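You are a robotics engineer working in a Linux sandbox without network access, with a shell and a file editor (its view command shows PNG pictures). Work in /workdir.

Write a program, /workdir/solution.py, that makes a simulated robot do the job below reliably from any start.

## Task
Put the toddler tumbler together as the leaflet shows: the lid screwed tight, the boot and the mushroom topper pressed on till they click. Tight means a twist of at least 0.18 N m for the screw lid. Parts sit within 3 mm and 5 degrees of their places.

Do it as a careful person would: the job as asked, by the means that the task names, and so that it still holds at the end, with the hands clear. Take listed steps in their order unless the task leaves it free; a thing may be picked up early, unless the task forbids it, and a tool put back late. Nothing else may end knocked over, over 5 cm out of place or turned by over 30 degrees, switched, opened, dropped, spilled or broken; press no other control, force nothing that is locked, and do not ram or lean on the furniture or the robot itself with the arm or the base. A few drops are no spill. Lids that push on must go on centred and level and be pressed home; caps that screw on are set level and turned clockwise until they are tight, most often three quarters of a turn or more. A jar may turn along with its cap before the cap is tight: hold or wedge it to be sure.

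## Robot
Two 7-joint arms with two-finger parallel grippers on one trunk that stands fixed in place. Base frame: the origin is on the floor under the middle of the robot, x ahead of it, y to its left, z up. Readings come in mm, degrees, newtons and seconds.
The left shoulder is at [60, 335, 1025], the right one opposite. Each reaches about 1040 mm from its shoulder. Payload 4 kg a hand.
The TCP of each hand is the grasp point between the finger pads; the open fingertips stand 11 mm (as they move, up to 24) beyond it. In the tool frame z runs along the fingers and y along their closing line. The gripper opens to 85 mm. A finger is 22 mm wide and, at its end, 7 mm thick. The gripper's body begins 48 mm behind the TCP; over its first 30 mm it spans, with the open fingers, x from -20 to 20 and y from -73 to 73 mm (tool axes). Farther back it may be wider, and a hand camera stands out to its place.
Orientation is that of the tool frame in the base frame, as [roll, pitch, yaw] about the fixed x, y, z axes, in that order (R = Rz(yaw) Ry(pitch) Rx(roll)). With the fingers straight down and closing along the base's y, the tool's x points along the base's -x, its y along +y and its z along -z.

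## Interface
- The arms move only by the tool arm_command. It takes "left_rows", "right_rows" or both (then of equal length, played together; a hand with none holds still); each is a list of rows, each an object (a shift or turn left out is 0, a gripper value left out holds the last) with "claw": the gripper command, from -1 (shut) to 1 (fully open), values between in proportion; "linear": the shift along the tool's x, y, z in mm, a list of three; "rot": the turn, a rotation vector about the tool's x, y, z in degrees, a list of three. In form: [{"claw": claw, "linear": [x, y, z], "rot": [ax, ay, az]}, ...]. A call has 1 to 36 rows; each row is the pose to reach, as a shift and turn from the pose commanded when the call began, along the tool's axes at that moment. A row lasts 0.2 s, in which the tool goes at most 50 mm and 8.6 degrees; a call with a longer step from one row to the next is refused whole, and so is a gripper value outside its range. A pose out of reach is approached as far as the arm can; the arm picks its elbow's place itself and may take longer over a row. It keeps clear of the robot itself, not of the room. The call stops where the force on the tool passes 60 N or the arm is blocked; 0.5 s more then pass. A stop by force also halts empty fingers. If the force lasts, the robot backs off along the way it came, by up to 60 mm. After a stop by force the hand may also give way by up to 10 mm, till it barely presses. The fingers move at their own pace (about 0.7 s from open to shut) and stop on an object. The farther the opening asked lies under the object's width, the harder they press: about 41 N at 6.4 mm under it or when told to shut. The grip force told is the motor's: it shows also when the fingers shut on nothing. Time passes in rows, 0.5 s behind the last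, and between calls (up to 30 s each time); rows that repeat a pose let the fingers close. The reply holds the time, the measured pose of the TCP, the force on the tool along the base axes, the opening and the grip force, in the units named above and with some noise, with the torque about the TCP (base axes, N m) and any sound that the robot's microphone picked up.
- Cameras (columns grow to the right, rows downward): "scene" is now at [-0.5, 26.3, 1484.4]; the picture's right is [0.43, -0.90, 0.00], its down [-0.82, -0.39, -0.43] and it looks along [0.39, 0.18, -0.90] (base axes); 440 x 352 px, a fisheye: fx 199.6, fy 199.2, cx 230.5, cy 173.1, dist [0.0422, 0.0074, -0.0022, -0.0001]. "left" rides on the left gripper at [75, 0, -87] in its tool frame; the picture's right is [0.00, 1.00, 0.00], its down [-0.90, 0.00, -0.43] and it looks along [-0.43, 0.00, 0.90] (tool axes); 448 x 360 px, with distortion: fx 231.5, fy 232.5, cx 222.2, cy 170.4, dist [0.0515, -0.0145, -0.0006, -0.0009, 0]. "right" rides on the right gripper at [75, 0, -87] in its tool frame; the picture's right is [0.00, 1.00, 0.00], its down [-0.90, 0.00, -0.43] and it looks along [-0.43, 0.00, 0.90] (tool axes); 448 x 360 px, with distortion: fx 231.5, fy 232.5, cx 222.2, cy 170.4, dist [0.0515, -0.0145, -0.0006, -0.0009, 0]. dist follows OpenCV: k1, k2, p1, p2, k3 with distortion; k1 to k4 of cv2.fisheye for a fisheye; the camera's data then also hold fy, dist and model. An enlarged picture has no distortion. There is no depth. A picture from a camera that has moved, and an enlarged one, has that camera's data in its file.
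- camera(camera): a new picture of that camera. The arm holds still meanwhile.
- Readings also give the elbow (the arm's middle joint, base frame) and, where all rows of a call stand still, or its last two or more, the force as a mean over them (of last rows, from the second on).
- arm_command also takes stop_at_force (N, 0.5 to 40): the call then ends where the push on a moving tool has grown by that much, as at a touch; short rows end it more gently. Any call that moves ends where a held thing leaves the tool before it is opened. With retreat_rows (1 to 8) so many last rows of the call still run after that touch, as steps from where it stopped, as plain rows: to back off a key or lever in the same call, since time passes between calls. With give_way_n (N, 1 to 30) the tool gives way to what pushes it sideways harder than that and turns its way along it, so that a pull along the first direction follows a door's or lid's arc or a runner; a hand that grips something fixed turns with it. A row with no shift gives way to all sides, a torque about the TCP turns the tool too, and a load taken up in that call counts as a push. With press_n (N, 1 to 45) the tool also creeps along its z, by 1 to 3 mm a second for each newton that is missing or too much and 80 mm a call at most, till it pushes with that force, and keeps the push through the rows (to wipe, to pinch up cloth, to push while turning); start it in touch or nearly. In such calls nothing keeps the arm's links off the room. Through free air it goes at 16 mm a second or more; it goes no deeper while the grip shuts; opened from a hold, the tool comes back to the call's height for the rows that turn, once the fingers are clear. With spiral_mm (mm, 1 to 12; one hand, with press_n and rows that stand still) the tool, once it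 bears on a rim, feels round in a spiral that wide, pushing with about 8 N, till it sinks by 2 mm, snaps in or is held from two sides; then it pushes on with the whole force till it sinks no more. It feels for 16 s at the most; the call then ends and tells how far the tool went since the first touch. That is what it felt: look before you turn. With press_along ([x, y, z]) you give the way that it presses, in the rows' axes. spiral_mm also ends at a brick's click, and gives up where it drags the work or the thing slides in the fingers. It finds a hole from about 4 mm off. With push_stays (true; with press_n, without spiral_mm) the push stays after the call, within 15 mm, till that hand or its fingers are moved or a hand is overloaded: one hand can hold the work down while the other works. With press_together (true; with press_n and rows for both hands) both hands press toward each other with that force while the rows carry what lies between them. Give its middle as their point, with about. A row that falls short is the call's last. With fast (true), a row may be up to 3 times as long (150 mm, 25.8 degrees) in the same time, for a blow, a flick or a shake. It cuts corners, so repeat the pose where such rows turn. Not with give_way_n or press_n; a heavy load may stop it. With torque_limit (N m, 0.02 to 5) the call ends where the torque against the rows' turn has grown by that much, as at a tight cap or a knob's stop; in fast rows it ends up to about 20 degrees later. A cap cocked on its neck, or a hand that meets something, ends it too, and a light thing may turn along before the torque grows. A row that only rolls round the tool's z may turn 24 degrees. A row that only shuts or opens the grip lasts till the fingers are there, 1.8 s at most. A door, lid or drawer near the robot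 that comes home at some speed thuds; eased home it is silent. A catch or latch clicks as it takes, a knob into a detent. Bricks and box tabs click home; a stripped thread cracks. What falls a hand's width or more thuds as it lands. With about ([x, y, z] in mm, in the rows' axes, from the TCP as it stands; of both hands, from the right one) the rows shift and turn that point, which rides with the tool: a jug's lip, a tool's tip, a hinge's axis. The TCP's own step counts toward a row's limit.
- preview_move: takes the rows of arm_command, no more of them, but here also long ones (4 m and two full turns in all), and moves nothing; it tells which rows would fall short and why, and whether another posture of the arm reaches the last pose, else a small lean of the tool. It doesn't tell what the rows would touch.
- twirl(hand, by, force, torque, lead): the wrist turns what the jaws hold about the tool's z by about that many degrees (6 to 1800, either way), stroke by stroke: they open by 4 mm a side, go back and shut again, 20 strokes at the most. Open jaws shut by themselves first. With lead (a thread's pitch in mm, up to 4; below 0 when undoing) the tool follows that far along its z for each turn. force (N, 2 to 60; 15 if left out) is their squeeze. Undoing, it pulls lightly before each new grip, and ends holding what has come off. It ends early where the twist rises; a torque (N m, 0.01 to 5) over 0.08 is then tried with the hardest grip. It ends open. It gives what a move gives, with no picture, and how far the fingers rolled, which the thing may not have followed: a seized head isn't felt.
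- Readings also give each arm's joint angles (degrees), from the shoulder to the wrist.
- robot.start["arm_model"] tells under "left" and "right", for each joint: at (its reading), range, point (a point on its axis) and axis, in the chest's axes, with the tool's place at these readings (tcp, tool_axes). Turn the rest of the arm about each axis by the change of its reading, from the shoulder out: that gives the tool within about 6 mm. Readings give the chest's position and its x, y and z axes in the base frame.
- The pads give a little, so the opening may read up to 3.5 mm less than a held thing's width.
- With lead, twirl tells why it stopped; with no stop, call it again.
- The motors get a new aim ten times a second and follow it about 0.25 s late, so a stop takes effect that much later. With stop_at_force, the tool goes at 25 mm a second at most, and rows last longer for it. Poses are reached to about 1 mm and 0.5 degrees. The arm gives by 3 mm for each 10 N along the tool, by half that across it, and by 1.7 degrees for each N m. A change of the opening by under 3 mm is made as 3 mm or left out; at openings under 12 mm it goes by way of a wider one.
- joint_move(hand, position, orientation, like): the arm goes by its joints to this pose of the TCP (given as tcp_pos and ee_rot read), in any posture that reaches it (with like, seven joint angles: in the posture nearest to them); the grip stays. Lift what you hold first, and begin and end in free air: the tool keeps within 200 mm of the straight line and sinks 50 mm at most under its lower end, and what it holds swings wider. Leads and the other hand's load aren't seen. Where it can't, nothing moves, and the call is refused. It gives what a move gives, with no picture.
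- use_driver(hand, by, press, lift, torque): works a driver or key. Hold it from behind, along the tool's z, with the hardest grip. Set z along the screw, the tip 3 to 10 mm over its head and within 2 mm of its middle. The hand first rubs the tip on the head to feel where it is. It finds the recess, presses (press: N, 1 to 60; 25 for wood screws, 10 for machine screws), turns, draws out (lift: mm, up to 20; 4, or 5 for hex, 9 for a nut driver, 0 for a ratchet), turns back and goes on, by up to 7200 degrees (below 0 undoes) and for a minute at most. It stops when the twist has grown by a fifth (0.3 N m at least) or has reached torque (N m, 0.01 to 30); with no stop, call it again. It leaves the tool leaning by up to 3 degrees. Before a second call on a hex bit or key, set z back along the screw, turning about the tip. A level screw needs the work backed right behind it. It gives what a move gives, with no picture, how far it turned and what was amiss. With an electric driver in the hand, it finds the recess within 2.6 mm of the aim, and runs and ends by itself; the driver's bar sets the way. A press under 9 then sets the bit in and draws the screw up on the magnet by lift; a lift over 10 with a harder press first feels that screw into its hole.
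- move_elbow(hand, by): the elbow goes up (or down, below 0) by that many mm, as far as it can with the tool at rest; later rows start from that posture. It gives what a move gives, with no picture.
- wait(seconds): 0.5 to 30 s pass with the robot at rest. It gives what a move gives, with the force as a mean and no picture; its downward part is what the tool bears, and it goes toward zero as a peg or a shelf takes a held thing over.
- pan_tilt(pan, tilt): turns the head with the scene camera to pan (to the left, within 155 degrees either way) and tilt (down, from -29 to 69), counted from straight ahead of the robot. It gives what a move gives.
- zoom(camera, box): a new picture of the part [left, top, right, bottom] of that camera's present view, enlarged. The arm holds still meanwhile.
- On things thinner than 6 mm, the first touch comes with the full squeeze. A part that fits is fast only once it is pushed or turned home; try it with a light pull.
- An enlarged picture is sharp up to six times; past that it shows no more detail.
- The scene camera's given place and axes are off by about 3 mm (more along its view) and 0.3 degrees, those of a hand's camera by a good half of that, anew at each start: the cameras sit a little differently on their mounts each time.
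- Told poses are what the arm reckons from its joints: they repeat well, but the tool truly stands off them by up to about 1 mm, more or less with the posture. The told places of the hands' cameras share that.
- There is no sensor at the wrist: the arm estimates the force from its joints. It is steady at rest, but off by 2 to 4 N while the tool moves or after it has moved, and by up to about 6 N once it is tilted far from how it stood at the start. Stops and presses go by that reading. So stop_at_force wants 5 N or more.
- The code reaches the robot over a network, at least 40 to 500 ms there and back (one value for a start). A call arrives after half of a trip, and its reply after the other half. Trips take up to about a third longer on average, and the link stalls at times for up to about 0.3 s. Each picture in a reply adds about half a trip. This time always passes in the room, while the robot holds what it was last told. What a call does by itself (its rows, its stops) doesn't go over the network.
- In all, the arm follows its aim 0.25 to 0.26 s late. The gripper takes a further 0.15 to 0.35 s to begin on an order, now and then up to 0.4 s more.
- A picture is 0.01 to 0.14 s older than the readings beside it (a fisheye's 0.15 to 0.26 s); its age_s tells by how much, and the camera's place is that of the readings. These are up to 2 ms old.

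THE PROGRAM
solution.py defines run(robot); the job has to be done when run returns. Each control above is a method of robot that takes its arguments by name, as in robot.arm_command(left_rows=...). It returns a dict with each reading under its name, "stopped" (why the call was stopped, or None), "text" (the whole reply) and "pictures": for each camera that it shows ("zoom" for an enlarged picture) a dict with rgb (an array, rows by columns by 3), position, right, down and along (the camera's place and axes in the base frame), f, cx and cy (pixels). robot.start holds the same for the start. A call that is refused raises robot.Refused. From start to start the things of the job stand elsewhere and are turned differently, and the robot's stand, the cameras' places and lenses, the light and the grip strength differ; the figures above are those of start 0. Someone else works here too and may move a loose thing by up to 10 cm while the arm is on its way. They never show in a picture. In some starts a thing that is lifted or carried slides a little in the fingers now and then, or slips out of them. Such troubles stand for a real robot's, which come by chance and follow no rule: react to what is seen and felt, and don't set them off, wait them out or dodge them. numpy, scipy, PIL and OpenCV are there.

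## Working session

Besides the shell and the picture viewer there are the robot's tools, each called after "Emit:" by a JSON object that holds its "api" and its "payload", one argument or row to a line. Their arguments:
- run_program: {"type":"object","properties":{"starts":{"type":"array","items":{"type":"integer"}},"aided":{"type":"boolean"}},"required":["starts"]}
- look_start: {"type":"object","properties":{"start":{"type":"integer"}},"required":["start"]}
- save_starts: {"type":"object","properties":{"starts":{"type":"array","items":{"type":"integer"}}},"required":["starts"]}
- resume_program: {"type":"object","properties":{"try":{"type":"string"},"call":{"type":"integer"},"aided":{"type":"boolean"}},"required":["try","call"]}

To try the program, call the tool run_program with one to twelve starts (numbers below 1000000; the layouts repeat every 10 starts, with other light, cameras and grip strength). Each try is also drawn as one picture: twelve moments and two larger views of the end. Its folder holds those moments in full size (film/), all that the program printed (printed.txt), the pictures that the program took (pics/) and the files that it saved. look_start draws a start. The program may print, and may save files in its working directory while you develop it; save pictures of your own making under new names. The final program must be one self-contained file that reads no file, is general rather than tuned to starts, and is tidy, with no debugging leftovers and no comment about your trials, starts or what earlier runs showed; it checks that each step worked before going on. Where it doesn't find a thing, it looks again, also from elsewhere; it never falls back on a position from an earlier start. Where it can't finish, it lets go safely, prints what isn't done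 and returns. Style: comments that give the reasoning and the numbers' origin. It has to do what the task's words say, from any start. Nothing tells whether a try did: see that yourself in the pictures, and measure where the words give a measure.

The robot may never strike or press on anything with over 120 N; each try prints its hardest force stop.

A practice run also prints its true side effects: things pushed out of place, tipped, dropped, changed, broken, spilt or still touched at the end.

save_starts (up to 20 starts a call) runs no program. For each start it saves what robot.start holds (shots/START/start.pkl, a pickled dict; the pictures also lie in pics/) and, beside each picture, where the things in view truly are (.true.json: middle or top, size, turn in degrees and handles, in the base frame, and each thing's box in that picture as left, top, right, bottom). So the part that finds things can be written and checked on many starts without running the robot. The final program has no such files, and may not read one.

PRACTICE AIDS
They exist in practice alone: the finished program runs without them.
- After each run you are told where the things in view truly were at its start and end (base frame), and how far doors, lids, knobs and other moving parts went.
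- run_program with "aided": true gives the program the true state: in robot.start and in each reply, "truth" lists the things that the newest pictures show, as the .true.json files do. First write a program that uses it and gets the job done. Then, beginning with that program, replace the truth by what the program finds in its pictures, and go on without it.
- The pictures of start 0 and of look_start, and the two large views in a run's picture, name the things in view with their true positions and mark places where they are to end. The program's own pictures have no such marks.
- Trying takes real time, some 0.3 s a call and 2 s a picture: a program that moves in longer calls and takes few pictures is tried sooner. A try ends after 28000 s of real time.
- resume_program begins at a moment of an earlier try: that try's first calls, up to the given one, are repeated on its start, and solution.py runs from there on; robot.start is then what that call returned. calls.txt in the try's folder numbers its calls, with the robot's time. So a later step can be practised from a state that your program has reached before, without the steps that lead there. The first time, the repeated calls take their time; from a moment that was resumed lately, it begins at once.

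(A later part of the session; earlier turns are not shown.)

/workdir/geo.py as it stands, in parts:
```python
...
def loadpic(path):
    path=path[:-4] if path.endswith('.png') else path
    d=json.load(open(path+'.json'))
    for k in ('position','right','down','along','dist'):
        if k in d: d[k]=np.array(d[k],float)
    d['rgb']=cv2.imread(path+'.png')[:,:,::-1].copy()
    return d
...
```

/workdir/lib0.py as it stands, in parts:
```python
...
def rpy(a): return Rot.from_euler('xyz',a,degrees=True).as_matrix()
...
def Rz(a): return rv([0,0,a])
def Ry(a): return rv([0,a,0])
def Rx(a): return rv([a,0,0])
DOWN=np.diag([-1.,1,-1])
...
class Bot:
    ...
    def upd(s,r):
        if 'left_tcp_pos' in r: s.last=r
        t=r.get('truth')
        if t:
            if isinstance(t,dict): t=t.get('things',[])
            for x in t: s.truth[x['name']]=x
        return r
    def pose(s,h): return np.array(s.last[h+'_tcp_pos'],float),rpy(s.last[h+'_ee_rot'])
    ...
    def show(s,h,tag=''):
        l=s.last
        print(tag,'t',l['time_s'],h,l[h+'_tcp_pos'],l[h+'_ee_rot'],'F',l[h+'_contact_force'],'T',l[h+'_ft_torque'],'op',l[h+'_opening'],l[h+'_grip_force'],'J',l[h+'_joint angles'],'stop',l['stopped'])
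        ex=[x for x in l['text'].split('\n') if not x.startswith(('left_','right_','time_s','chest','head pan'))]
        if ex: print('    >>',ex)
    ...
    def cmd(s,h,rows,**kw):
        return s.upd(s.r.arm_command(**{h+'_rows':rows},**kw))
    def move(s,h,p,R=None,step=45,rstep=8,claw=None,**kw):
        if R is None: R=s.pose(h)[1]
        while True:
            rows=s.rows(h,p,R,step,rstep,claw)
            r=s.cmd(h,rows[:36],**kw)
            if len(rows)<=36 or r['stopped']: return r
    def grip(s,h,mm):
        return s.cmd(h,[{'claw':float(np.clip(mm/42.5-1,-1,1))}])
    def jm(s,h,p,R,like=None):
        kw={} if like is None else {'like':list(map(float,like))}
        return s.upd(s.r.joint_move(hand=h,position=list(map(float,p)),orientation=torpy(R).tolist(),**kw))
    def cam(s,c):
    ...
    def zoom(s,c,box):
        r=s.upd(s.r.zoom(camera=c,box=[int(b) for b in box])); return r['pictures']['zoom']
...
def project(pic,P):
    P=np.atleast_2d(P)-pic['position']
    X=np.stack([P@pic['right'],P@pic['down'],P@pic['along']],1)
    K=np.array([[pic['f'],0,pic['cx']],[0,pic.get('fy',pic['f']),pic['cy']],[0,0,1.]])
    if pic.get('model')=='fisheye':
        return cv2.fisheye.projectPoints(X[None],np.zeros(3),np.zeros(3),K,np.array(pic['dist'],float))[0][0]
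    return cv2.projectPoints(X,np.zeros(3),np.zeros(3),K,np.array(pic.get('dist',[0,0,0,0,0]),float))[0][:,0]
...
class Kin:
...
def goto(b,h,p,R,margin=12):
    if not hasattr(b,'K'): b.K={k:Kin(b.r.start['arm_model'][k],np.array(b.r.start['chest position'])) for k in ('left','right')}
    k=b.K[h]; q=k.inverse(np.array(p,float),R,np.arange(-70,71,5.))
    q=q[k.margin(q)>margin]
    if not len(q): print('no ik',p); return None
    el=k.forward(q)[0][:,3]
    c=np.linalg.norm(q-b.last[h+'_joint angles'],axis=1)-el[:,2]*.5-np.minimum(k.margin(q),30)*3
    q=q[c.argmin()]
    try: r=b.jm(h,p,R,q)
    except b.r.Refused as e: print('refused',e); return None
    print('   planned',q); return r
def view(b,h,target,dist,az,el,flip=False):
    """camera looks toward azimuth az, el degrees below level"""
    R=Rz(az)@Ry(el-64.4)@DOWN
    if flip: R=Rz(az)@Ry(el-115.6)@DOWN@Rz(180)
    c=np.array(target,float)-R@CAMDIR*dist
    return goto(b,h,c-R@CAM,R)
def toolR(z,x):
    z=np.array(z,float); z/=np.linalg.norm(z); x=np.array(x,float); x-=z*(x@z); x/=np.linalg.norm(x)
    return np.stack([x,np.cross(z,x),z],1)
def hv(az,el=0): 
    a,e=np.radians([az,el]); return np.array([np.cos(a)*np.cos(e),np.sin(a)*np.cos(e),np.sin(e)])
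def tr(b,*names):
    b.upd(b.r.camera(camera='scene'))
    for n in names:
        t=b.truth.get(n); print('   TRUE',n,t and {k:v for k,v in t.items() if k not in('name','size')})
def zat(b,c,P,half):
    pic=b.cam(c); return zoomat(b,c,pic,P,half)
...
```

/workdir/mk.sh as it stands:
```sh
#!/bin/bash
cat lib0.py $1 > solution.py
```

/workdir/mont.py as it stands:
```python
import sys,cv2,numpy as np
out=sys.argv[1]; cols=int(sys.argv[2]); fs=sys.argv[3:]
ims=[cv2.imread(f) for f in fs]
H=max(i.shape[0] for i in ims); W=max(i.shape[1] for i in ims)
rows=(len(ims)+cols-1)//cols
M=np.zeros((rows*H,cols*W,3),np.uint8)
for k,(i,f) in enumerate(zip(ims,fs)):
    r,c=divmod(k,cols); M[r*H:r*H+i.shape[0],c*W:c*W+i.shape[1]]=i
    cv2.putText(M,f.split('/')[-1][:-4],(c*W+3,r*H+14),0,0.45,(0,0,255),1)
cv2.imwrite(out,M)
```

View /tmp/a.png

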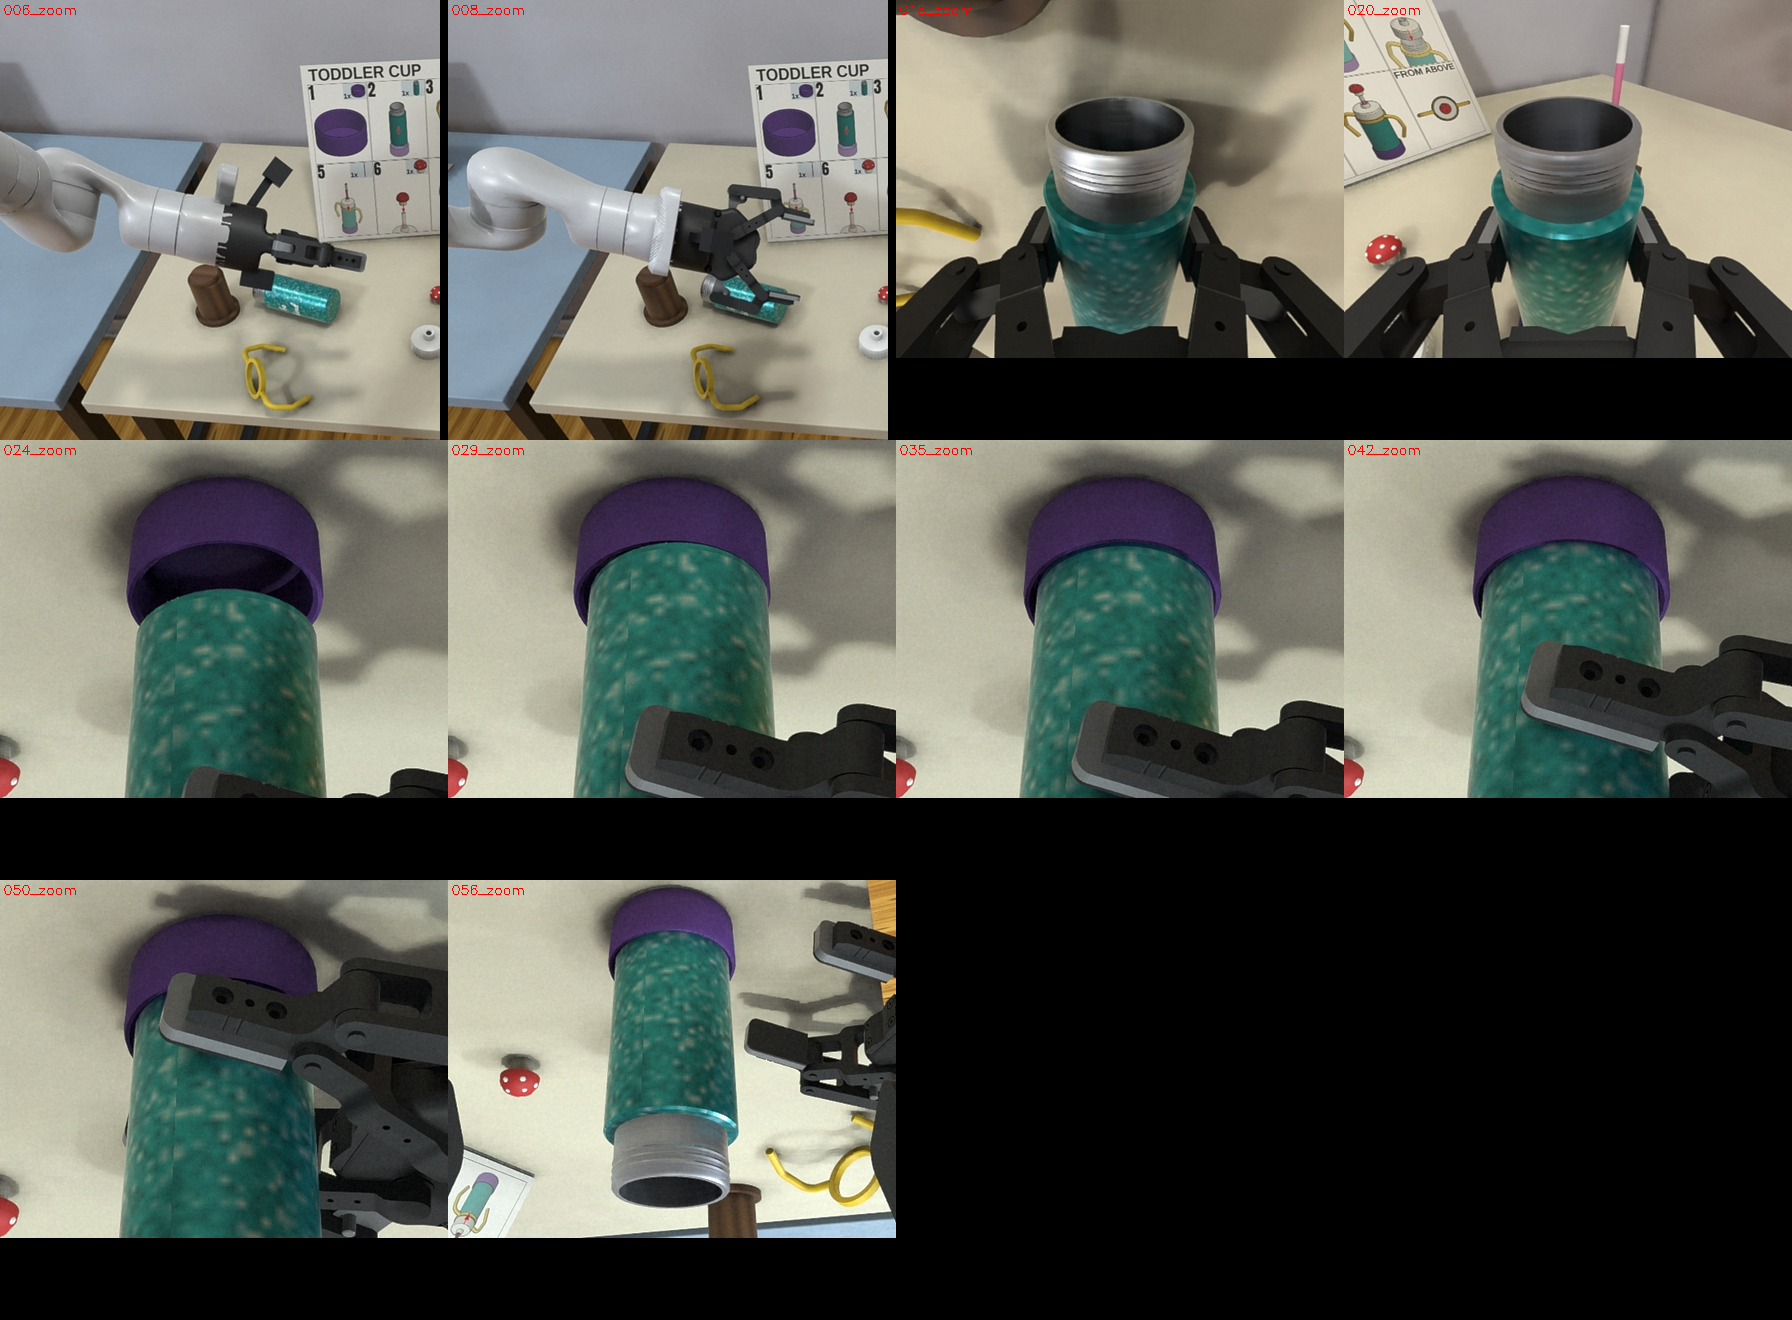

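```bash
cd /workdir
python3 - <<'E'
from meas import *
ims=[]
for n,p,r,ax in ((6,[560.3,150.2,999.4],[119.1,-45.5,-11.7],0),(8,[559.6,149.9,1000.4],[-115.9,-38.6,-153.3],1)):
    pic=loadpic(f'runs/007_start5/pics/{n:03d}_zoom'); R=rpy(r)
    Z,X=np.meshgrid(np.arange(-380,50,.5),np.arange(120,-120,-.5))
    P=np.zeros(Z.shape+(3,)); P[...,2]=Z; P[...,ax]=X
    uv=project(pic,P.reshape(-1,3)@R.T+p).reshape(Z.shape+(2,)).astype(np.float32)
    im=cv2.remap(pic['rgb'][:,:,::-1].copy(),uv[...,0],uv[...,1],cv2.INTER_CUBIC); im=(255*(im/255)**.6).astype(np.uint8)
    for z in range(-350,50,50): cv2.line(im,((z+380)*2,0),((z+380)*2,480),(0,0,255),1); cv2.putText(im,str(z),((z+380)*2,12),0,.4,(255,0,0))
    for x in range(-100,101,50): cv2.line(im,(0,(120-x)*2),(860,(120-x)*2),(0,0,255),1); cv2.putText(im,str(x),(0,(120-x)*2),0,.4,(255,0,0))
    ims.append(im); print(R.T@(pic['position']-p))
cv2.imwrite('/tmp/a.png',np.hstack(ims))
E
cat > e5.py <<'E'
def run(robot):
    b=Bot(robot); h='left'; s=np.array([593,-52,744.])
    b.move(h,b.pose(h)[0]+[-30,40,200])
    goto(b,'right',[380,-500,1080],DOWN)
    Rr=Rz(-146)@Rx(66.8); c=np.array([555,283,757])+Rr[:,2]*34
    best=None
    K=Kin(robot.start['arm_model'][h] if 'arm_model' in robot.start else pickle.load(open('/workdir/shots/5/start.pkl','rb'))['arm_model'][h],np.array([0,0,1024.8]))
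    # tool z in ring frame: from +y (up when lying) leaning to +z
    ang=40; z=-np.array([0,np.cos(np.radians(ang)),np.sin(np.radians(ang))])
    for side in (-1,):
        G=toolR(z,[-side,0,0]); g=np.array([side*45,0,0])-z*14
    R=Rr@G; p=c+Rr@g
    goto(b,h,p+[0,0,180],R); b.grip(h,40); b.move(h,p-R[:,2]*60,R); b.show(h); b.zoom(h,[0,0,448,360])
    b.move(h,p,R,stop_at_force=10); b.show(h); b.grip(h,0); b.show(h); b.zoom(h,[80,60,368,290])
    b.move(h,p+[0,0,120],R); b.show(h); b.zoom(h,[80,60,368,290]); tr(b,'handle ring')
    Rt=Rz(60); R=Rt@G; p=s+[0,0,114]+Rt@g
    goto(b,h,p+[0,0,130],R); b.show(h); b.move(h,p+[0,0,40],R); b.show(h); b.zoom(h,[80,60,368,290])
    view(b,'right',s+[0,0,110],300,70,30); zat(b,'right',s+[0,0,125],60); tr(b,'handle ring','toddler tumbler')
    b.move(h,p+[0,0,-3],R,step=3,stop_at_force=8); b.show(h); zat(b,'right',s+[0,0,125],60); tr(b,'handle ring','toddler tumbler')
    b.grip(h,25); b.move(h,b.pose(h)[0]-R[:,2]*70,R); zat(b,'right',s+[0,0,125],60); tr(b,'handle ring','toddler tumbler')
E
sed -i "s|b.K={k:Kin(b.r.start\['arm_model'\]\[k\]|b.K={k:Kin((b.r.start.get('arm_model') or pickle.load(open('/workdir/shots/5/start.pkl','rb'))['arm_model'])[k]|" lib0.py
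sed -i "s|if not x.startswith(('left_',|if not x.startswith(('left joints','right joints','stopped in','left_',|; s|'stop',l\['stopped'\])|'stop',(l['stopped'] or '')[:70])|" lib0.py
./mk.sh e5.py
```

```text
[   8.6  740.5 -126. ]
[ 739.4    3.5 -125.1]
```

View /tmp/a.png

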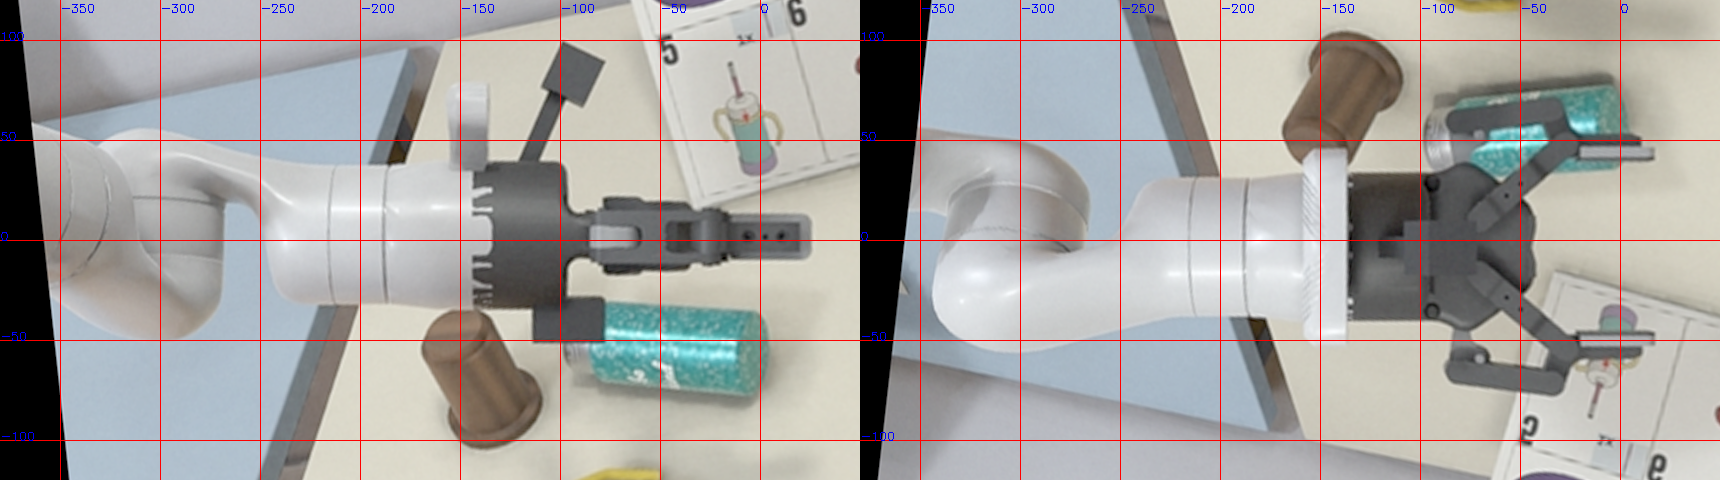

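Emit:
{"api": "resume_program", "payload": {
  "try": "runs/007_start5",
  "call": 50,
  "aided": true
}}

```text
start 5: the program ran to its end; ended at 117 s after 28 calls; force stops 0; side effects: none; picture: runs/008_start5/film.png
truly, at the start (base frame, mm): silicone boot middle [593.0, -51.0, 754.0], turned -89.0 degrees; handle ring middle [555.0, 283.0, 757.0], turned -146.0 degrees; drinking straw middle [700.0, -189.0, 840.0], turned -83.0 degrees; toddler tumbler middle [709.0, 286.0, 769.0], turned 76.0 degrees; screw lid middle [646.0, 60.0, 757.0], turned 110.0 degrees; mushroom topper middle [750.0, 53.0, 753.0], turned 45.0 degrees; straw holder middle [700.0, -189.0, 763.0], turned -83.0 degrees
truly, at the end (base frame, mm): silicone boot middle [592.0, -52.0, 754.0], turned -90.0 degrees; handle ring middle [592.0, -52.0, 828.0], turned 61.0 degrees; drinking straw middle [700.0, -189.0, 840.0], turned -83.0 degrees; toddler tumbler middle [592.0, -52.0, 813.0], turned 146.0 degrees; screw lid middle [646.0, 60.0, 757.0], turned 110.0 degrees; mushroom topper middle [750.0, 53.0, 753.0], turned 45.0 degrees; straw holder middle [700.0, -189.0, 763.0], turned -83.0 degrees
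   planned [ 35.4  28.2  97.7  94.1 152.  -90.   63.3]
   planned [-37.5  33.7 -44.2  88.8  10.6  56.3 141.2]
 t 95.4 left [563.0, 351.8, 840.9] [-163.1, 0.1, -146.1] F [-4.1, 0.6, 0.5] T [-0.16, -0.48, 0.23] op 39.9 0.0 J [-36.7, 42.7, -39.0, 99.7, 16.8, 37.8, 141.1] stop 
 t 98.5 left [572.1, 337.9, 783.5] [-163.2, 0.1, -146.1] F [-1.5, 0.7, 1.7] T [-0.16, -0.07, 0.31] op 39.9 0.0 J [-31.9, 48.5, -34.6, 100.6, 20.2, 30.4, 138.1] stop 
 t 99.9 left [572.3, 338.2, 783.8] [-163.2, 0.1, -145.7] F [-1.2, 1.0, 1.0] T [-0.22, -0.09, 0.24] op 9.1 48.9 J [-31.8, 48.4, -34.5, 100.7, 20.1, 30.1, 137.8] stop 
 t 101.2 left [572.3, 337.3, 904.8] [-163.4, 0.0, -146.1] F [-3.2, 0.8, -0.4] T [-0.25, -0.33, 0.08] op 9.1 48.8 J [-36.0, 37.8, -41.7, 94.2, 13.5, 47.5, 140.4] stop 
   TRUE handle ring {'centre': [558.0, 283.0, 879.0], 'yaw': -142.0, 'tilt': 67, 'foot_top_z': [834.0, 924.0]}
refused it found no way there; nothing moved
 t 101.2 left [572.3, 337.3, 904.8] [-163.4, 0.0, -146.1] F [-3.2, 0.8, -0.4] T [-0.25, -0.33, 0.08] op 9.1 48.8 J [-36.0, 37.8, -41.7, 94.2, 13.5, 47.5, 140.4] stop 
 t 106.3 left [561.6, -86.5, 906.9] [129.8, 0.2, 59.8] F [-2.3, 3.0, -1.5] T [-0.41, -0.26, -0.1] op 8.8 48.2 J [31.1, 37.7, -20.0, 110.2, 129.3, 27.0, 135.9] stop 
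   planned [ 25.4  26.8  41.3 103.  121.5 -66.2 112.3]
   TRUE handle ring {'centre': [589.0, -54.0, 862.0], 'yaw': 63.0, 'tilt': 3, 'foot_top_z': [819.0, 904.0]}
   TRUE toddler tumbler {'centre': [593.0, -52.0, 813.0], 'yaw': 147.0, 'tilt': 0, 'foot_top_z': [745.0, 881.0]}
 t 114.0 left [562.3, -85.1, 871.0] [129.8, -0.7, 59.9] F [-1.5, 2.7, 0.7] T [-0.3, -0.55, -0.23] op 8.8 48.3 J [30.2, 42.7, -21.8, 111.1, 135.2, 32.5, 131.6] stop stopped in row 15 (left hand): the force on the tool changed by as muc
   TRUE handle ring {'centre': [590.0, -52.0, 828.0], 'yaw': 64.0, 'tilt': 0, 'foot_top_z': [790.0, 866.0]}
   TRUE toddler tumbler {'centre': [591.0, -52.0, 814.0], 'yaw': 148.0, 'tilt': 1, 'foot_top_z': [745.0, 882.0]}
   TRUE handle ring {'centre': [592.0, -52.0, 828.0], 'yaw': 61.0, 'tilt': 0, 'foot_top_z': [790.0, 865.0]}
   TRUE toddler tumbler {'centre': [592.0, -52.0, 813.0], 'yaw': 146.0, 'tilt': 0, 'foot_top_z': [745.0, 881.0]}
```

```bash
cd /workdir; Z=$(ls runs/008_start5/pics/*zoom.png);python3 mont.py /tmp/a.png 4 $Z; tail -3 runs/008_start5/calls.txt
```

```text
75 116.6 s camera
76 116.8 s zoom
77 116.9 s camera
```

View /tmp/a.png

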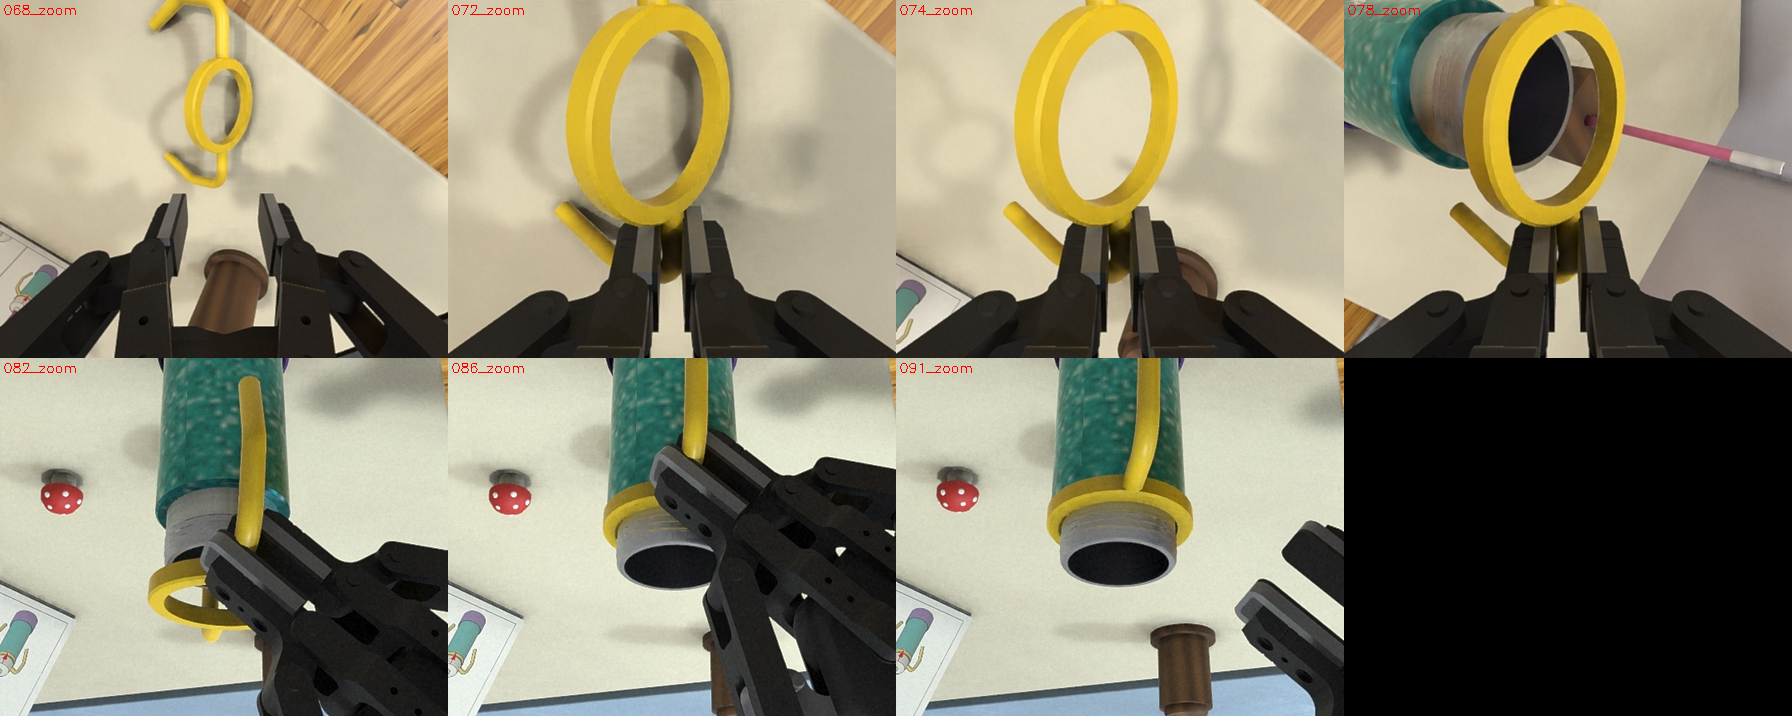

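```bash
cd /workdir
cat > e6.py <<'E'
def run(robot):
    b=Bot(robot); s=np.array([592.3,-52,744.])
    b.move('left',b.pose('left')[0]+[-40,60,100]); goto(b,'left',[380,450,1050],DOWN)
    h='right'; b.move(h,b.pose(h)[0]+[0,0,100]); goto(b,h,[540,-20,1020],DOWN); b.move(h,[640,60,860],DOWN); b.show(h)
    b.grip(h,75); b.move(h,[646,60,766],DOWN,stop_at_force=10); b.grip(h,0); b.show(h); b.zoom(h,[80,60,368,290])
    b.move(h,[630,60,930]); b.show(h); tr(b,'screw lid')
    R=toolR(hv(-29,-12),[0,0,1]); g=s+[0,0,62]
    b.grip('left',74); goto(b,'left',g-R[:,2]*150+[0,0,60],R); b.move('left',g-R[:,2]*70,R); b.move('left',g,R,stop_at_force=10); b.grip('left',0); b.show('left')
    b.move(h,[592.3,-52,925],DOWN); b.show(h); b.zoom(h,[80,60,368,290]); b.zoom('left',[80,0,368,230]); tr(b,'screw lid','toddler tumbler')
    b.move(h,[592.3,-52,880],DOWN,step=3,stop_at_force=8); b.show(h); b.zoom('left',[80,0,368,230]); tr(b,'screw lid','toddler tumbler')
    b.move(h,b.pose(h)[0]+[0,0,1]);
    for k in range(8):
        r=b.cmd(h,[{'rot':[0,0,-7.5*i]} for i in range(1,13)] if k<2 else [{'rot':[0,0,7.5*i]} for i in range(1,9)],press_n=6,torque_limit=.4); b.show(h,f'turn{k}'); b.show('left'); tr(b,'screw lid','toddler tumbler')
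        if r['stopped']: break
        if k==1: b.zoom('left',[80,0,368,230])
        if k==4: break
    for k in range(3):
        r=b.upd(robot.twirl(hand=h,by=360,force=40,torque=.4,lead=3)); b.show(h,'twirl'); tr(b,'screw lid','toddler tumbler','handle ring');b.zoom('left',[80,0,368,230])
E
./mk.sh e6.py
```

```text
(no output)
```

Emit:
{"api": "resume_program", "payload": {
  "try": "runs/008_start5",
  "call": 77,
  "aided": true
}}

```text
start 5: the program ran to its end; ended at 251 s after 34 calls; force stops 0; side effects: tc cup is still touched; picture: runs/009_start5/film.png
truly, at the start (base frame, mm): silicone boot middle [593.0, -51.0, 754.0], turned -89.0 degrees; handle ring middle [555.0, 283.0, 757.0], turned -146.0 degrees; drinking straw middle [700.0, -189.0, 840.0], turned -83.0 degrees; toddler tumbler middle [709.0, 286.0, 769.0], turned 76.0 degrees; screw lid middle [646.0, 60.0, 757.0], turned 110.0 degrees; mushroom topper middle [750.0, 53.0, 753.0], turned 45.0 degrees; straw holder middle [700.0, -189.0, 763.0], turned -83.0 degrees
truly, at the end (base frame, mm): silicone boot middle [593.0, -52.0, 754.0], turned -89.0 degrees; handle ring middle [593.0, -52.0, 828.0], turned 64.0 degrees; drinking straw middle [700.0, -189.0, 840.0], turned -83.0 degrees; toddler tumbler middle [593.0, -52.0, 813.0], turned 143.0 degrees; screw lid middle [593.0, -51.0, 882.0], turned 105.0 degrees; mushroom topper middle [750.0, 53.0, 753.0], turned 45.0 degrees; straw holder middle [700.0, -189.0, 763.0], turned -83.0 degrees; leaflet middle [1008.0, 95.0, 873.0], turned -79.0 degrees
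aw': 142.0, 'tilt': 0, 'foot_top_z': [745.0, 881.0]}
turn0 t 163.3 right [592.8, -51.0, 896.7] [-180.0, 0.1, -175.7] F [-0.3, -1.4, -0.5] T [0.04, -0.21, 0.03] op 56.7 47.8 J [47.4, 51.5, 44.8, 64.5, 145.5, -76.4, -2.2] stop stopped in row 3 (right hand): the torque grew by the amount asked; th
 t 163.3 left [593.0, -51.1, 806.6] [179.0, -77.9, -27.4] F [-4.5, 2.6, -2.2] T [-0.4, -0.68, -0.15] op 57.7 48.1 J [38.9, 67.9, -3.2, 118.2, -12.1, -84.4, 1.4] stop stopped in row 3 (right hand): the torque grew by the amount asked; th
   TRUE screw lid {'centre': [593.0, -51.0, 888.0], 'yaw': 110.0, 'tilt': 0, 'foot_top_z': [871.0, 905.0]}
   TRUE toddler tumbler {'centre': [593.0, -51.0, 813.0], 'yaw': 143.0, 'tilt': 0, 'foot_top_z': [745.0, 881.0]}
twirl t 199.3 right [592.7, -50.8, 894.3] [-179.6, 0.4, -174.3] F [-1.5, 0.7, -0.1] T [-0.08, -0.23, 0.01] op 70.3 0.0 J [45.8, 50.3, 39.7, 64.9, 149.8, -74.2, -3.3] stop 
    >> ['fingers rolled: 360.0', 'strokes: 4']
   TRUE screw lid {'centre': [593.0, -51.0, 885.0], 'yaw': 111.0, 'tilt': 0, 'foot_top_z': [868.0, 902.0]}
   TRUE toddler tumbler {'centre': [593.0, -52.0, 813.0], 'yaw': 143.0, 'tilt': 0, 'foot_top_z': [745.0, 881.0]}
   TRUE handle ring {'centre': [593.0, -52.0, 828.0], 'yaw': 64.0, 'tilt': 0, 'foot_top_z': [790.0, 865.0]}
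twirl t 238.0 right [592.9, -51.3, 892.3] [-179.3, 0.8, -174.9] F [0.5, 0.4, 1.7] T [-0.03, 0.19, 0.12] op 70.3 0.0 J [44.8, 49.6, 36.5, 65.4, 152.6, -72.6, -5.6] stop 
    >> ['fingers rolled: 360.0', 'strokes: 4']
   TRUE screw lid {'centre': [593.0, -51.0, 882.0], 'yaw': 111.0, 'tilt': 0, 'foot_top_z': [865.0, 899.0]}
   TRUE toddler tumbler {'centre': [593.0, -51.0, 813.0], 'yaw': 143.0, 'tilt': 0, 'foot_top_z': [745.0, 881.0]}
   TRUE handle ring {'centre': [593.0, -52.0, 828.0], 'yaw': 64.0, 'tilt': 0, 'foot_top_z': [790.0, 865.0]}
twirl t 250.7 right [592.5, -51.9, 892.9] [-179.4, 0.8, -178.6] F [0.0, 2.2, 0.6] T [-0.4, 0.02, 0.13] op 70.3 0.0 J [45.2, 49.7, 37.6, 65.6, 151.7, -72.9, -8.7] stop the twist at the wrist rose to the torque asked for
    >> ['fingers rolled: 1.0', 'strokes: 2', 'stopped: the twist at the wrist rose to the torque asked for']
   TRUE screw lid {'centre': [593.0, -51.0, 882.0], 'yaw': 105.0, 'tilt': 0, 'foot_top_z': [865.0, 899.0]}
   TRUE toddler tumbler {'centre': [593.0, -51.0, 813.0], 'yaw': 143.0, 'tilt': 0, 'foot_top_z': [745.0, 881.0]}
   TRUE handle ring {'centre': [593.0, -52.0, 828.0], 'yaw': 64.0, 'tilt': 0, 'foot_top_z': [790.0, 865.0]}
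```

```bash
cd /workdir; cut -c1-190 runs/009_start5/printed.txt | head -18; Z=$(ls runs/009_start5/pics/*zoom.png);python3 mont.py /tmp/a.png 4 $Z; tail -1 runs/009_start5/calls.txt
```

```text
   planned [ 45.8  32.4 104.2 101.9 148.7 -87.4  62.4]
   planned [ 53.4  42.4  47.6  58.4 150.2 -90.  -14.5]
 t 134.0 right [640.8, 60.1, 861.3] [-179.9, -0.2, -179.9] F [-1.4, -1.1, 1.3] T [-0.05, -0.32, -0.04] op 85.0 0.4 J [42.3, 68.8, 43.4, 27.6, 140.2, -90.6, -23.6] stop 
 t 141.5 right [646.2, 60.0, 765.9] [179.7, 0.1, 179.6] F [-0.8, -0.6, 0.1] T [0.0, -0.29, 0.14] op 56.7 48.1 J [43.8, 74.2, 43.1, 34.7, 137.8, -79.7, -20.8] stop 
 t 143.0 right [629.9, 60.3, 930.1] [179.7, 0.1, 179.6] F [0.0, 1.7, 1.6] T [-0.41, 0.03, 0.08] op 56.7 48.5 J [41.9, 64.9, 45.7, 23.0, 138.9, -98.0, -25.9] stop 
   TRUE screw lid {'centre': [629.0, 61.0, 922.0], 'yaw': 110.0, 'tilt': 0, 'foot_top_z': [904.0, 939.0]}
no ik [464.   19.1 897.2]
 t 155.4 left [592.3, -52.4, 806.7] [179.8, -77.9, -28.9] F [-3.8, 4.8, -2.5] T [-0.55, -0.53, -0.36] op 57.7 48.4 J [38.8, 67.9, -2.9, 118.2, -11.2, -84.4, 1.4] stop 
 t 157.5 right [594.0, -52.0, 926.1] [-179.8, -0.3, -179.8] F [-1.9, 0.3, -0.2] T [-0.27, -0.22, -0.16] op 56.7 48.0 J [47.0, 50.5, 46.1, 61.0, 145.9, -81.2, -7.1] stop 
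   TRUE screw lid {'centre': [594.0, -52.0, 918.0], 'yaw': 110.0, 'tilt': 1, 'foot_top_z': [900.0, 935.0]}
   TRUE toddler tumbler {'centre': [592.0, -53.0, 813.0], 'yaw': 142.0, 'tilt': 0, 'foot_top_z': [745.0, 882.0]}
 t 161.2 right [592.8, -52.6, 896.9] [179.9, 0.0, -179.8] F [-0.3, -2.0, 0.4] T [-0.13, 0.3, 0.11] op 56.7 48.2 J [47.5, 51.6, 45.5, 64.7, 144.8, -76.7, -5.7] stop stopped in row 13 (right h
   TRUE screw lid {'centre': [592.0, -52.0, 888.0], 'yaw': 110.0, 'tilt': 0, 'foot_top_z': [871.0, 905.0]}
   TRUE toddler tumbler {'centre': [592.0, -52.0, 813.0], 'yaw': 142.0, 'tilt': 0, 'foot_top_z': [745.0, 881.0]}
turn0 t 163.3 right [592.8, -51.0, 896.7] [-180.0, 0.1, -175.7] F [-0.3, -1.4, -0.5] T [0.04, -0.21, 0.03] op 56.7 47.8 J [47.4, 51.5, 44.8, 64.5, 145.5, -76.4, -2.2] stop stopped in row 3 (
 t 163.3 left [593.0, -51.1, 806.6] [179.0, -77.9, -27.4] F [-4.5, 2.6, -2.2] T [-0.4, -0.68, -0.15] op 57.7 48.1 J [38.9, 67.9, -3.2, 118.2, -12.1, -84.4, 1.4] stop stopped in row 3 (right 
   TRUE screw lid {'centre': [593.0, -51.0, 888.0], 'yaw': 110.0, 'tilt': 0, 'foot_top_z': [871.0, 905.0]}
   TRUE toddler tumbler {'centre': [593.0, -51.0, 813.0], 'yaw': 143.0, 'tilt': 0, 'foot_top_z': [745.0, 881.0]}
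111 251.0 s zoom
```

View /tmp/a.png

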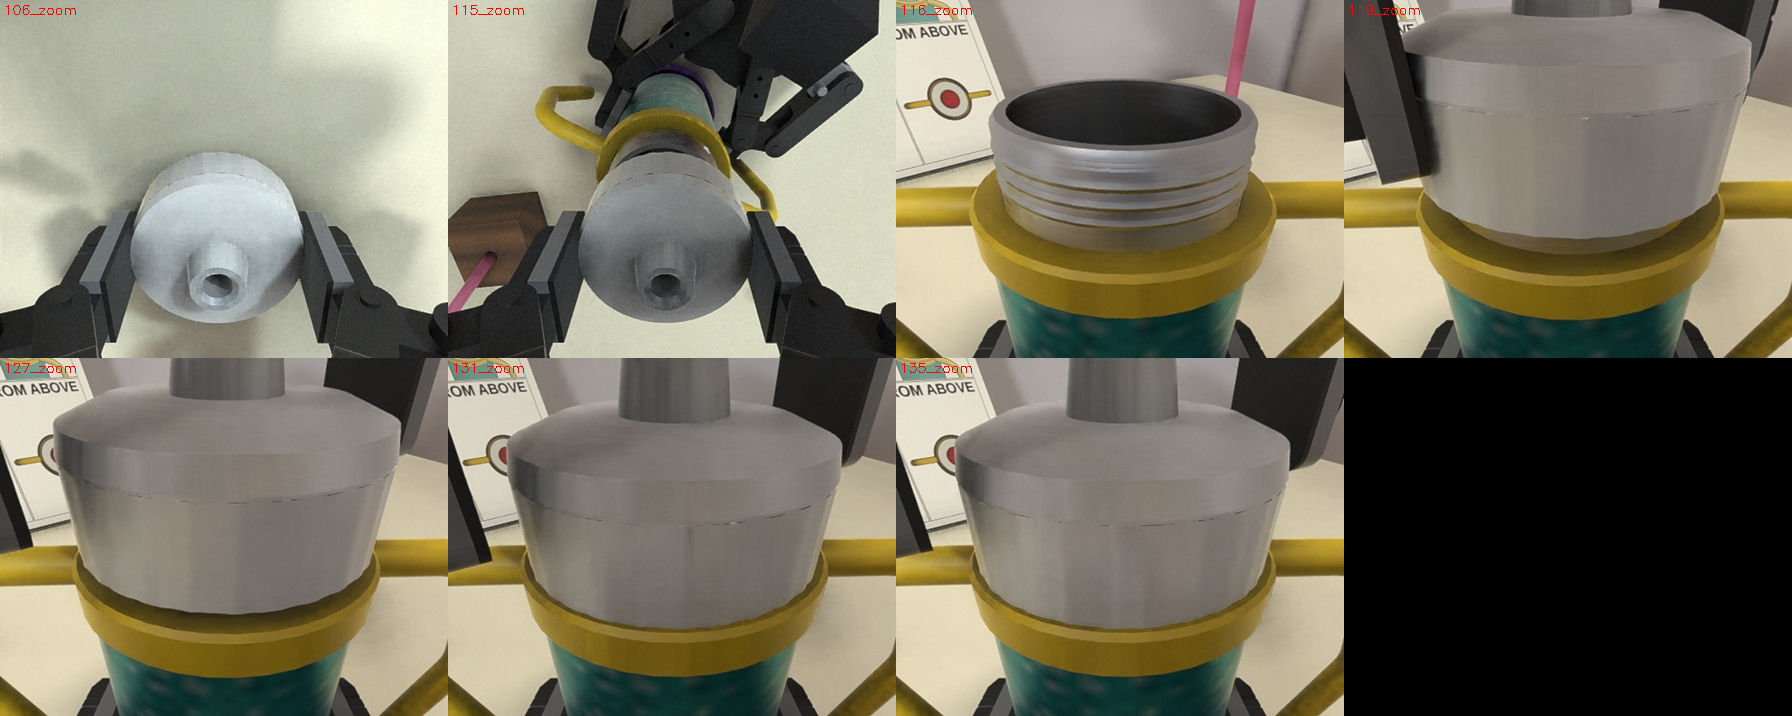

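```bash
cd /workdir
cat > e7.py <<'E'
def run(robot):
    b=Bot(robot); h='right'
    b.grip(h,0); b.show(h)
    for k in range(16):
        b.cmd(h,[{'rot':[0,0,2.5]}]*4); l=b.last; b.upd(robot.camera(camera='left'))
        print(k,l['right_ee_rot'][2],l['right_ft_torque'],l['left_ft_torque'],l['right_opening'],[b.truth[n]['yaw'] for n in ('screw lid','handle ring','toddler tumbler')],[x for x in l['text'].split('\n') if 'heard' in x])
    print(b.truth.get('leaflet'))
E
./mk.sh e7.py
```

```text
(no output)
```

Emit:
{"api": "resume_program", "payload": {
  "try": "runs/009_start5",
  "call": 111,
  "aided": true
}}

```text
start 5: the program ran to its end; ended at 277 s after 33 calls; force stops 0; side effects: tc cup is still touched; tc lid is still touched; picture: runs/010_start5/film.png
truly, at the start (base frame, mm): silicone boot middle [593.0, -51.0, 754.0], turned -89.0 degrees; handle ring middle [555.0, 283.0, 757.0], turned -146.0 degrees; drinking straw middle [700.0, -189.0, 840.0], turned -83.0 degrees; toddler tumbler middle [709.0, 286.0, 769.0], turned 76.0 degrees; screw lid middle [646.0, 60.0, 757.0], turned 110.0 degrees; mushroom topper middle [750.0, 53.0, 753.0], turned 45.0 degrees; straw holder middle [700.0, -189.0, 763.0], turned -83.0 degrees
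truly, at the end (base frame, mm): silicone boot middle [592.0, -52.0, 754.0], turned -89.0 degrees; handle ring middle [592.0, -52.0, 828.0], turned 63.0 degrees; drinking straw middle [700.0, -189.0, 840.0], turned -83.0 degrees; toddler tumbler middle [592.0, -52.0, 813.0], turned 141.0 degrees; screw lid middle [592.0, -52.0, 882.0], turned 102.0 degrees; mushroom topper middle [750.0, 53.0, 753.0], turned 45.0 degrees; straw holder middle [700.0, -189.0, 763.0], turned -83.0 degrees; leaflet middle [1008.0, 95.0, 873.0], turned -79.0 degrees
 t 252.6 right [592.7, -51.8, 893.3] [-179.7, 0.2, -178.8] F [-1.2, 0.0, 0.6] T [-0.05, -0.19, -0.04] op 56.7 47.5 J [44.6, 49.9, 37.2, 64.8, 151.6, -73.7, -8.8] stop 
0 179.9 [-0.04, -0.09, 0.88] [-0.59, -0.66, -1.15] 56.7 [104.0, 64.0, 142.0] []
1 178.3 [-0.17, -0.1, 1.21] [-0.51, -0.84, -1.43] 56.7 [103.0, 64.0, 141.0] []
2 175.7 [-0.34, -0.34, 0.97] [-0.47, -0.81, -1.51] 56.7 [103.0, 63.0, 141.0] []
3 173.5 [-0.13, -0.19, 1.39] [-0.45, -0.8, -1.52] 56.7 [102.0, 63.0, 141.0] []
4 170.8 [-0.27, -0.26, 1.25] [-0.58, -0.8, -1.63] 56.7 [102.0, 63.0, 141.0] []
5 167.9 [-0.19, -0.34, 1.01] [-0.41, -0.77, -1.24] 56.7 [103.0, 64.0, 142.0] []
6 165.5 [-0.45, -0.19, 1.04] [-0.52, -0.79, -1.2] 56.7 [103.0, 64.0, 142.0] []
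7 163.1 [-0.14, -0.15, 0.98] [-0.55, -0.74, -1.31] 56.7 [102.0, 63.0, 141.0] []
8 160.8 [-0.2, -0.11, 0.99] [-0.49, -0.77, -1.35] 56.7 [102.0, 63.0, 141.0] []
9 157.9 [-0.33, -0.17, 1.09] [-0.56, -0.68, -1.28] 56.7 [102.0, 63.0, 141.0] []
10 155.7 [-0.27, -0.05, 1.05] [-0.63, -0.8, -1.24] 56.7 [102.0, 63.0, 141.0] []
11 153.3 [-0.1, -0.26, 1.14] [-0.61, -0.74, -1.38] 56.7 [102.0, 63.0, 141.0] []
12 150.8 [-0.13, 0.15, 1.15] [-0.66, -0.76, -1.43] 56.7 [102.0, 63.0, 141.0] []
13 148.4 [-0.29, -0.05, 1.15] [-0.59, -0.8, -1.32] 56.7 [101.0, 63.0, 141.0] []
14 145.5 [-0.35, 0.24, 0.9] [-0.59, -0.61, -1.15] 56.7 [102.0, 63.0, 141.0] []
15 143.0 [-0.29, 0.23, 1.01] [-0.56, -0.58, -1.18] 56.7 [102.0, 63.0, 141.0] []
{'name': 'leaflet', 'centre': [1008.0, 95.0, 873.0], 'size': [420.0, 193.0, 265.0], 'yaw': -79.0, 'tilt': 0, 'foot_top_z': [740.0, 1005.0]}
```

```bash
cd /workdir
cat > e8.py <<'E'
def run(robot):
    b=Bot(robot); h='right'; s=np.array([592.6,-51.6,744.])
    b.move(h,b.pose(h)[0]+[-20,0,120])
    R=Ry(-30)@DOWN; top=np.array([700,-189,934.]); g=top+[0,0,-18]-R[:,2]*12
    b.grip(h,40); goto(b,h,g+[-50,0,100],R); b.move(h,g-R[:,2]*50,R); b.zoom(h,[110,40,330,216])
    b.move(h,g,R,stop_at_force=10); b.grip(h,0); b.show(h); b.zoom(h,[110,40,330,216]);tr(b,'drinking straw')
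    b.move(h,g+[0,0,60],R,step=10); b.show(h); tr(b,'drinking straw','straw holder')
    b.move(h,g+[-30,0,175],R); b.show(h)
    p=g-top+[s[0],s[1],899+188+12]; b.move(h,p,R); b.show(h); b.zoom(h,[185,40,259,100]); tr(b,'drinking straw','screw lid'); b.zoom('left',[140,0,300,128])
    t=np.array(b.truth['drinking straw']['centre'])
    b.move(h,p+[0,0,-40],R,step=3,stop_at_force=6); b.show(h); tr(b,'drinking straw'); b.zoom('left',[140,0,300,128])
    if not b.last['stopped']:
        b.move(h,p+[0,0,-175],R,step=10,stop_at_force=6); b.show(h); tr(b,'drinking straw'); b.zoom('left',[140,0,300,128])
        b.grip(h,40); b.move(h,b.pose(h)[0]-R[:,2]*70,R); tr(b,'drinking straw'); b.zoom(h,[150,60,290,172])
E
./mk.sh e8.py
```

```text
(no output)
```

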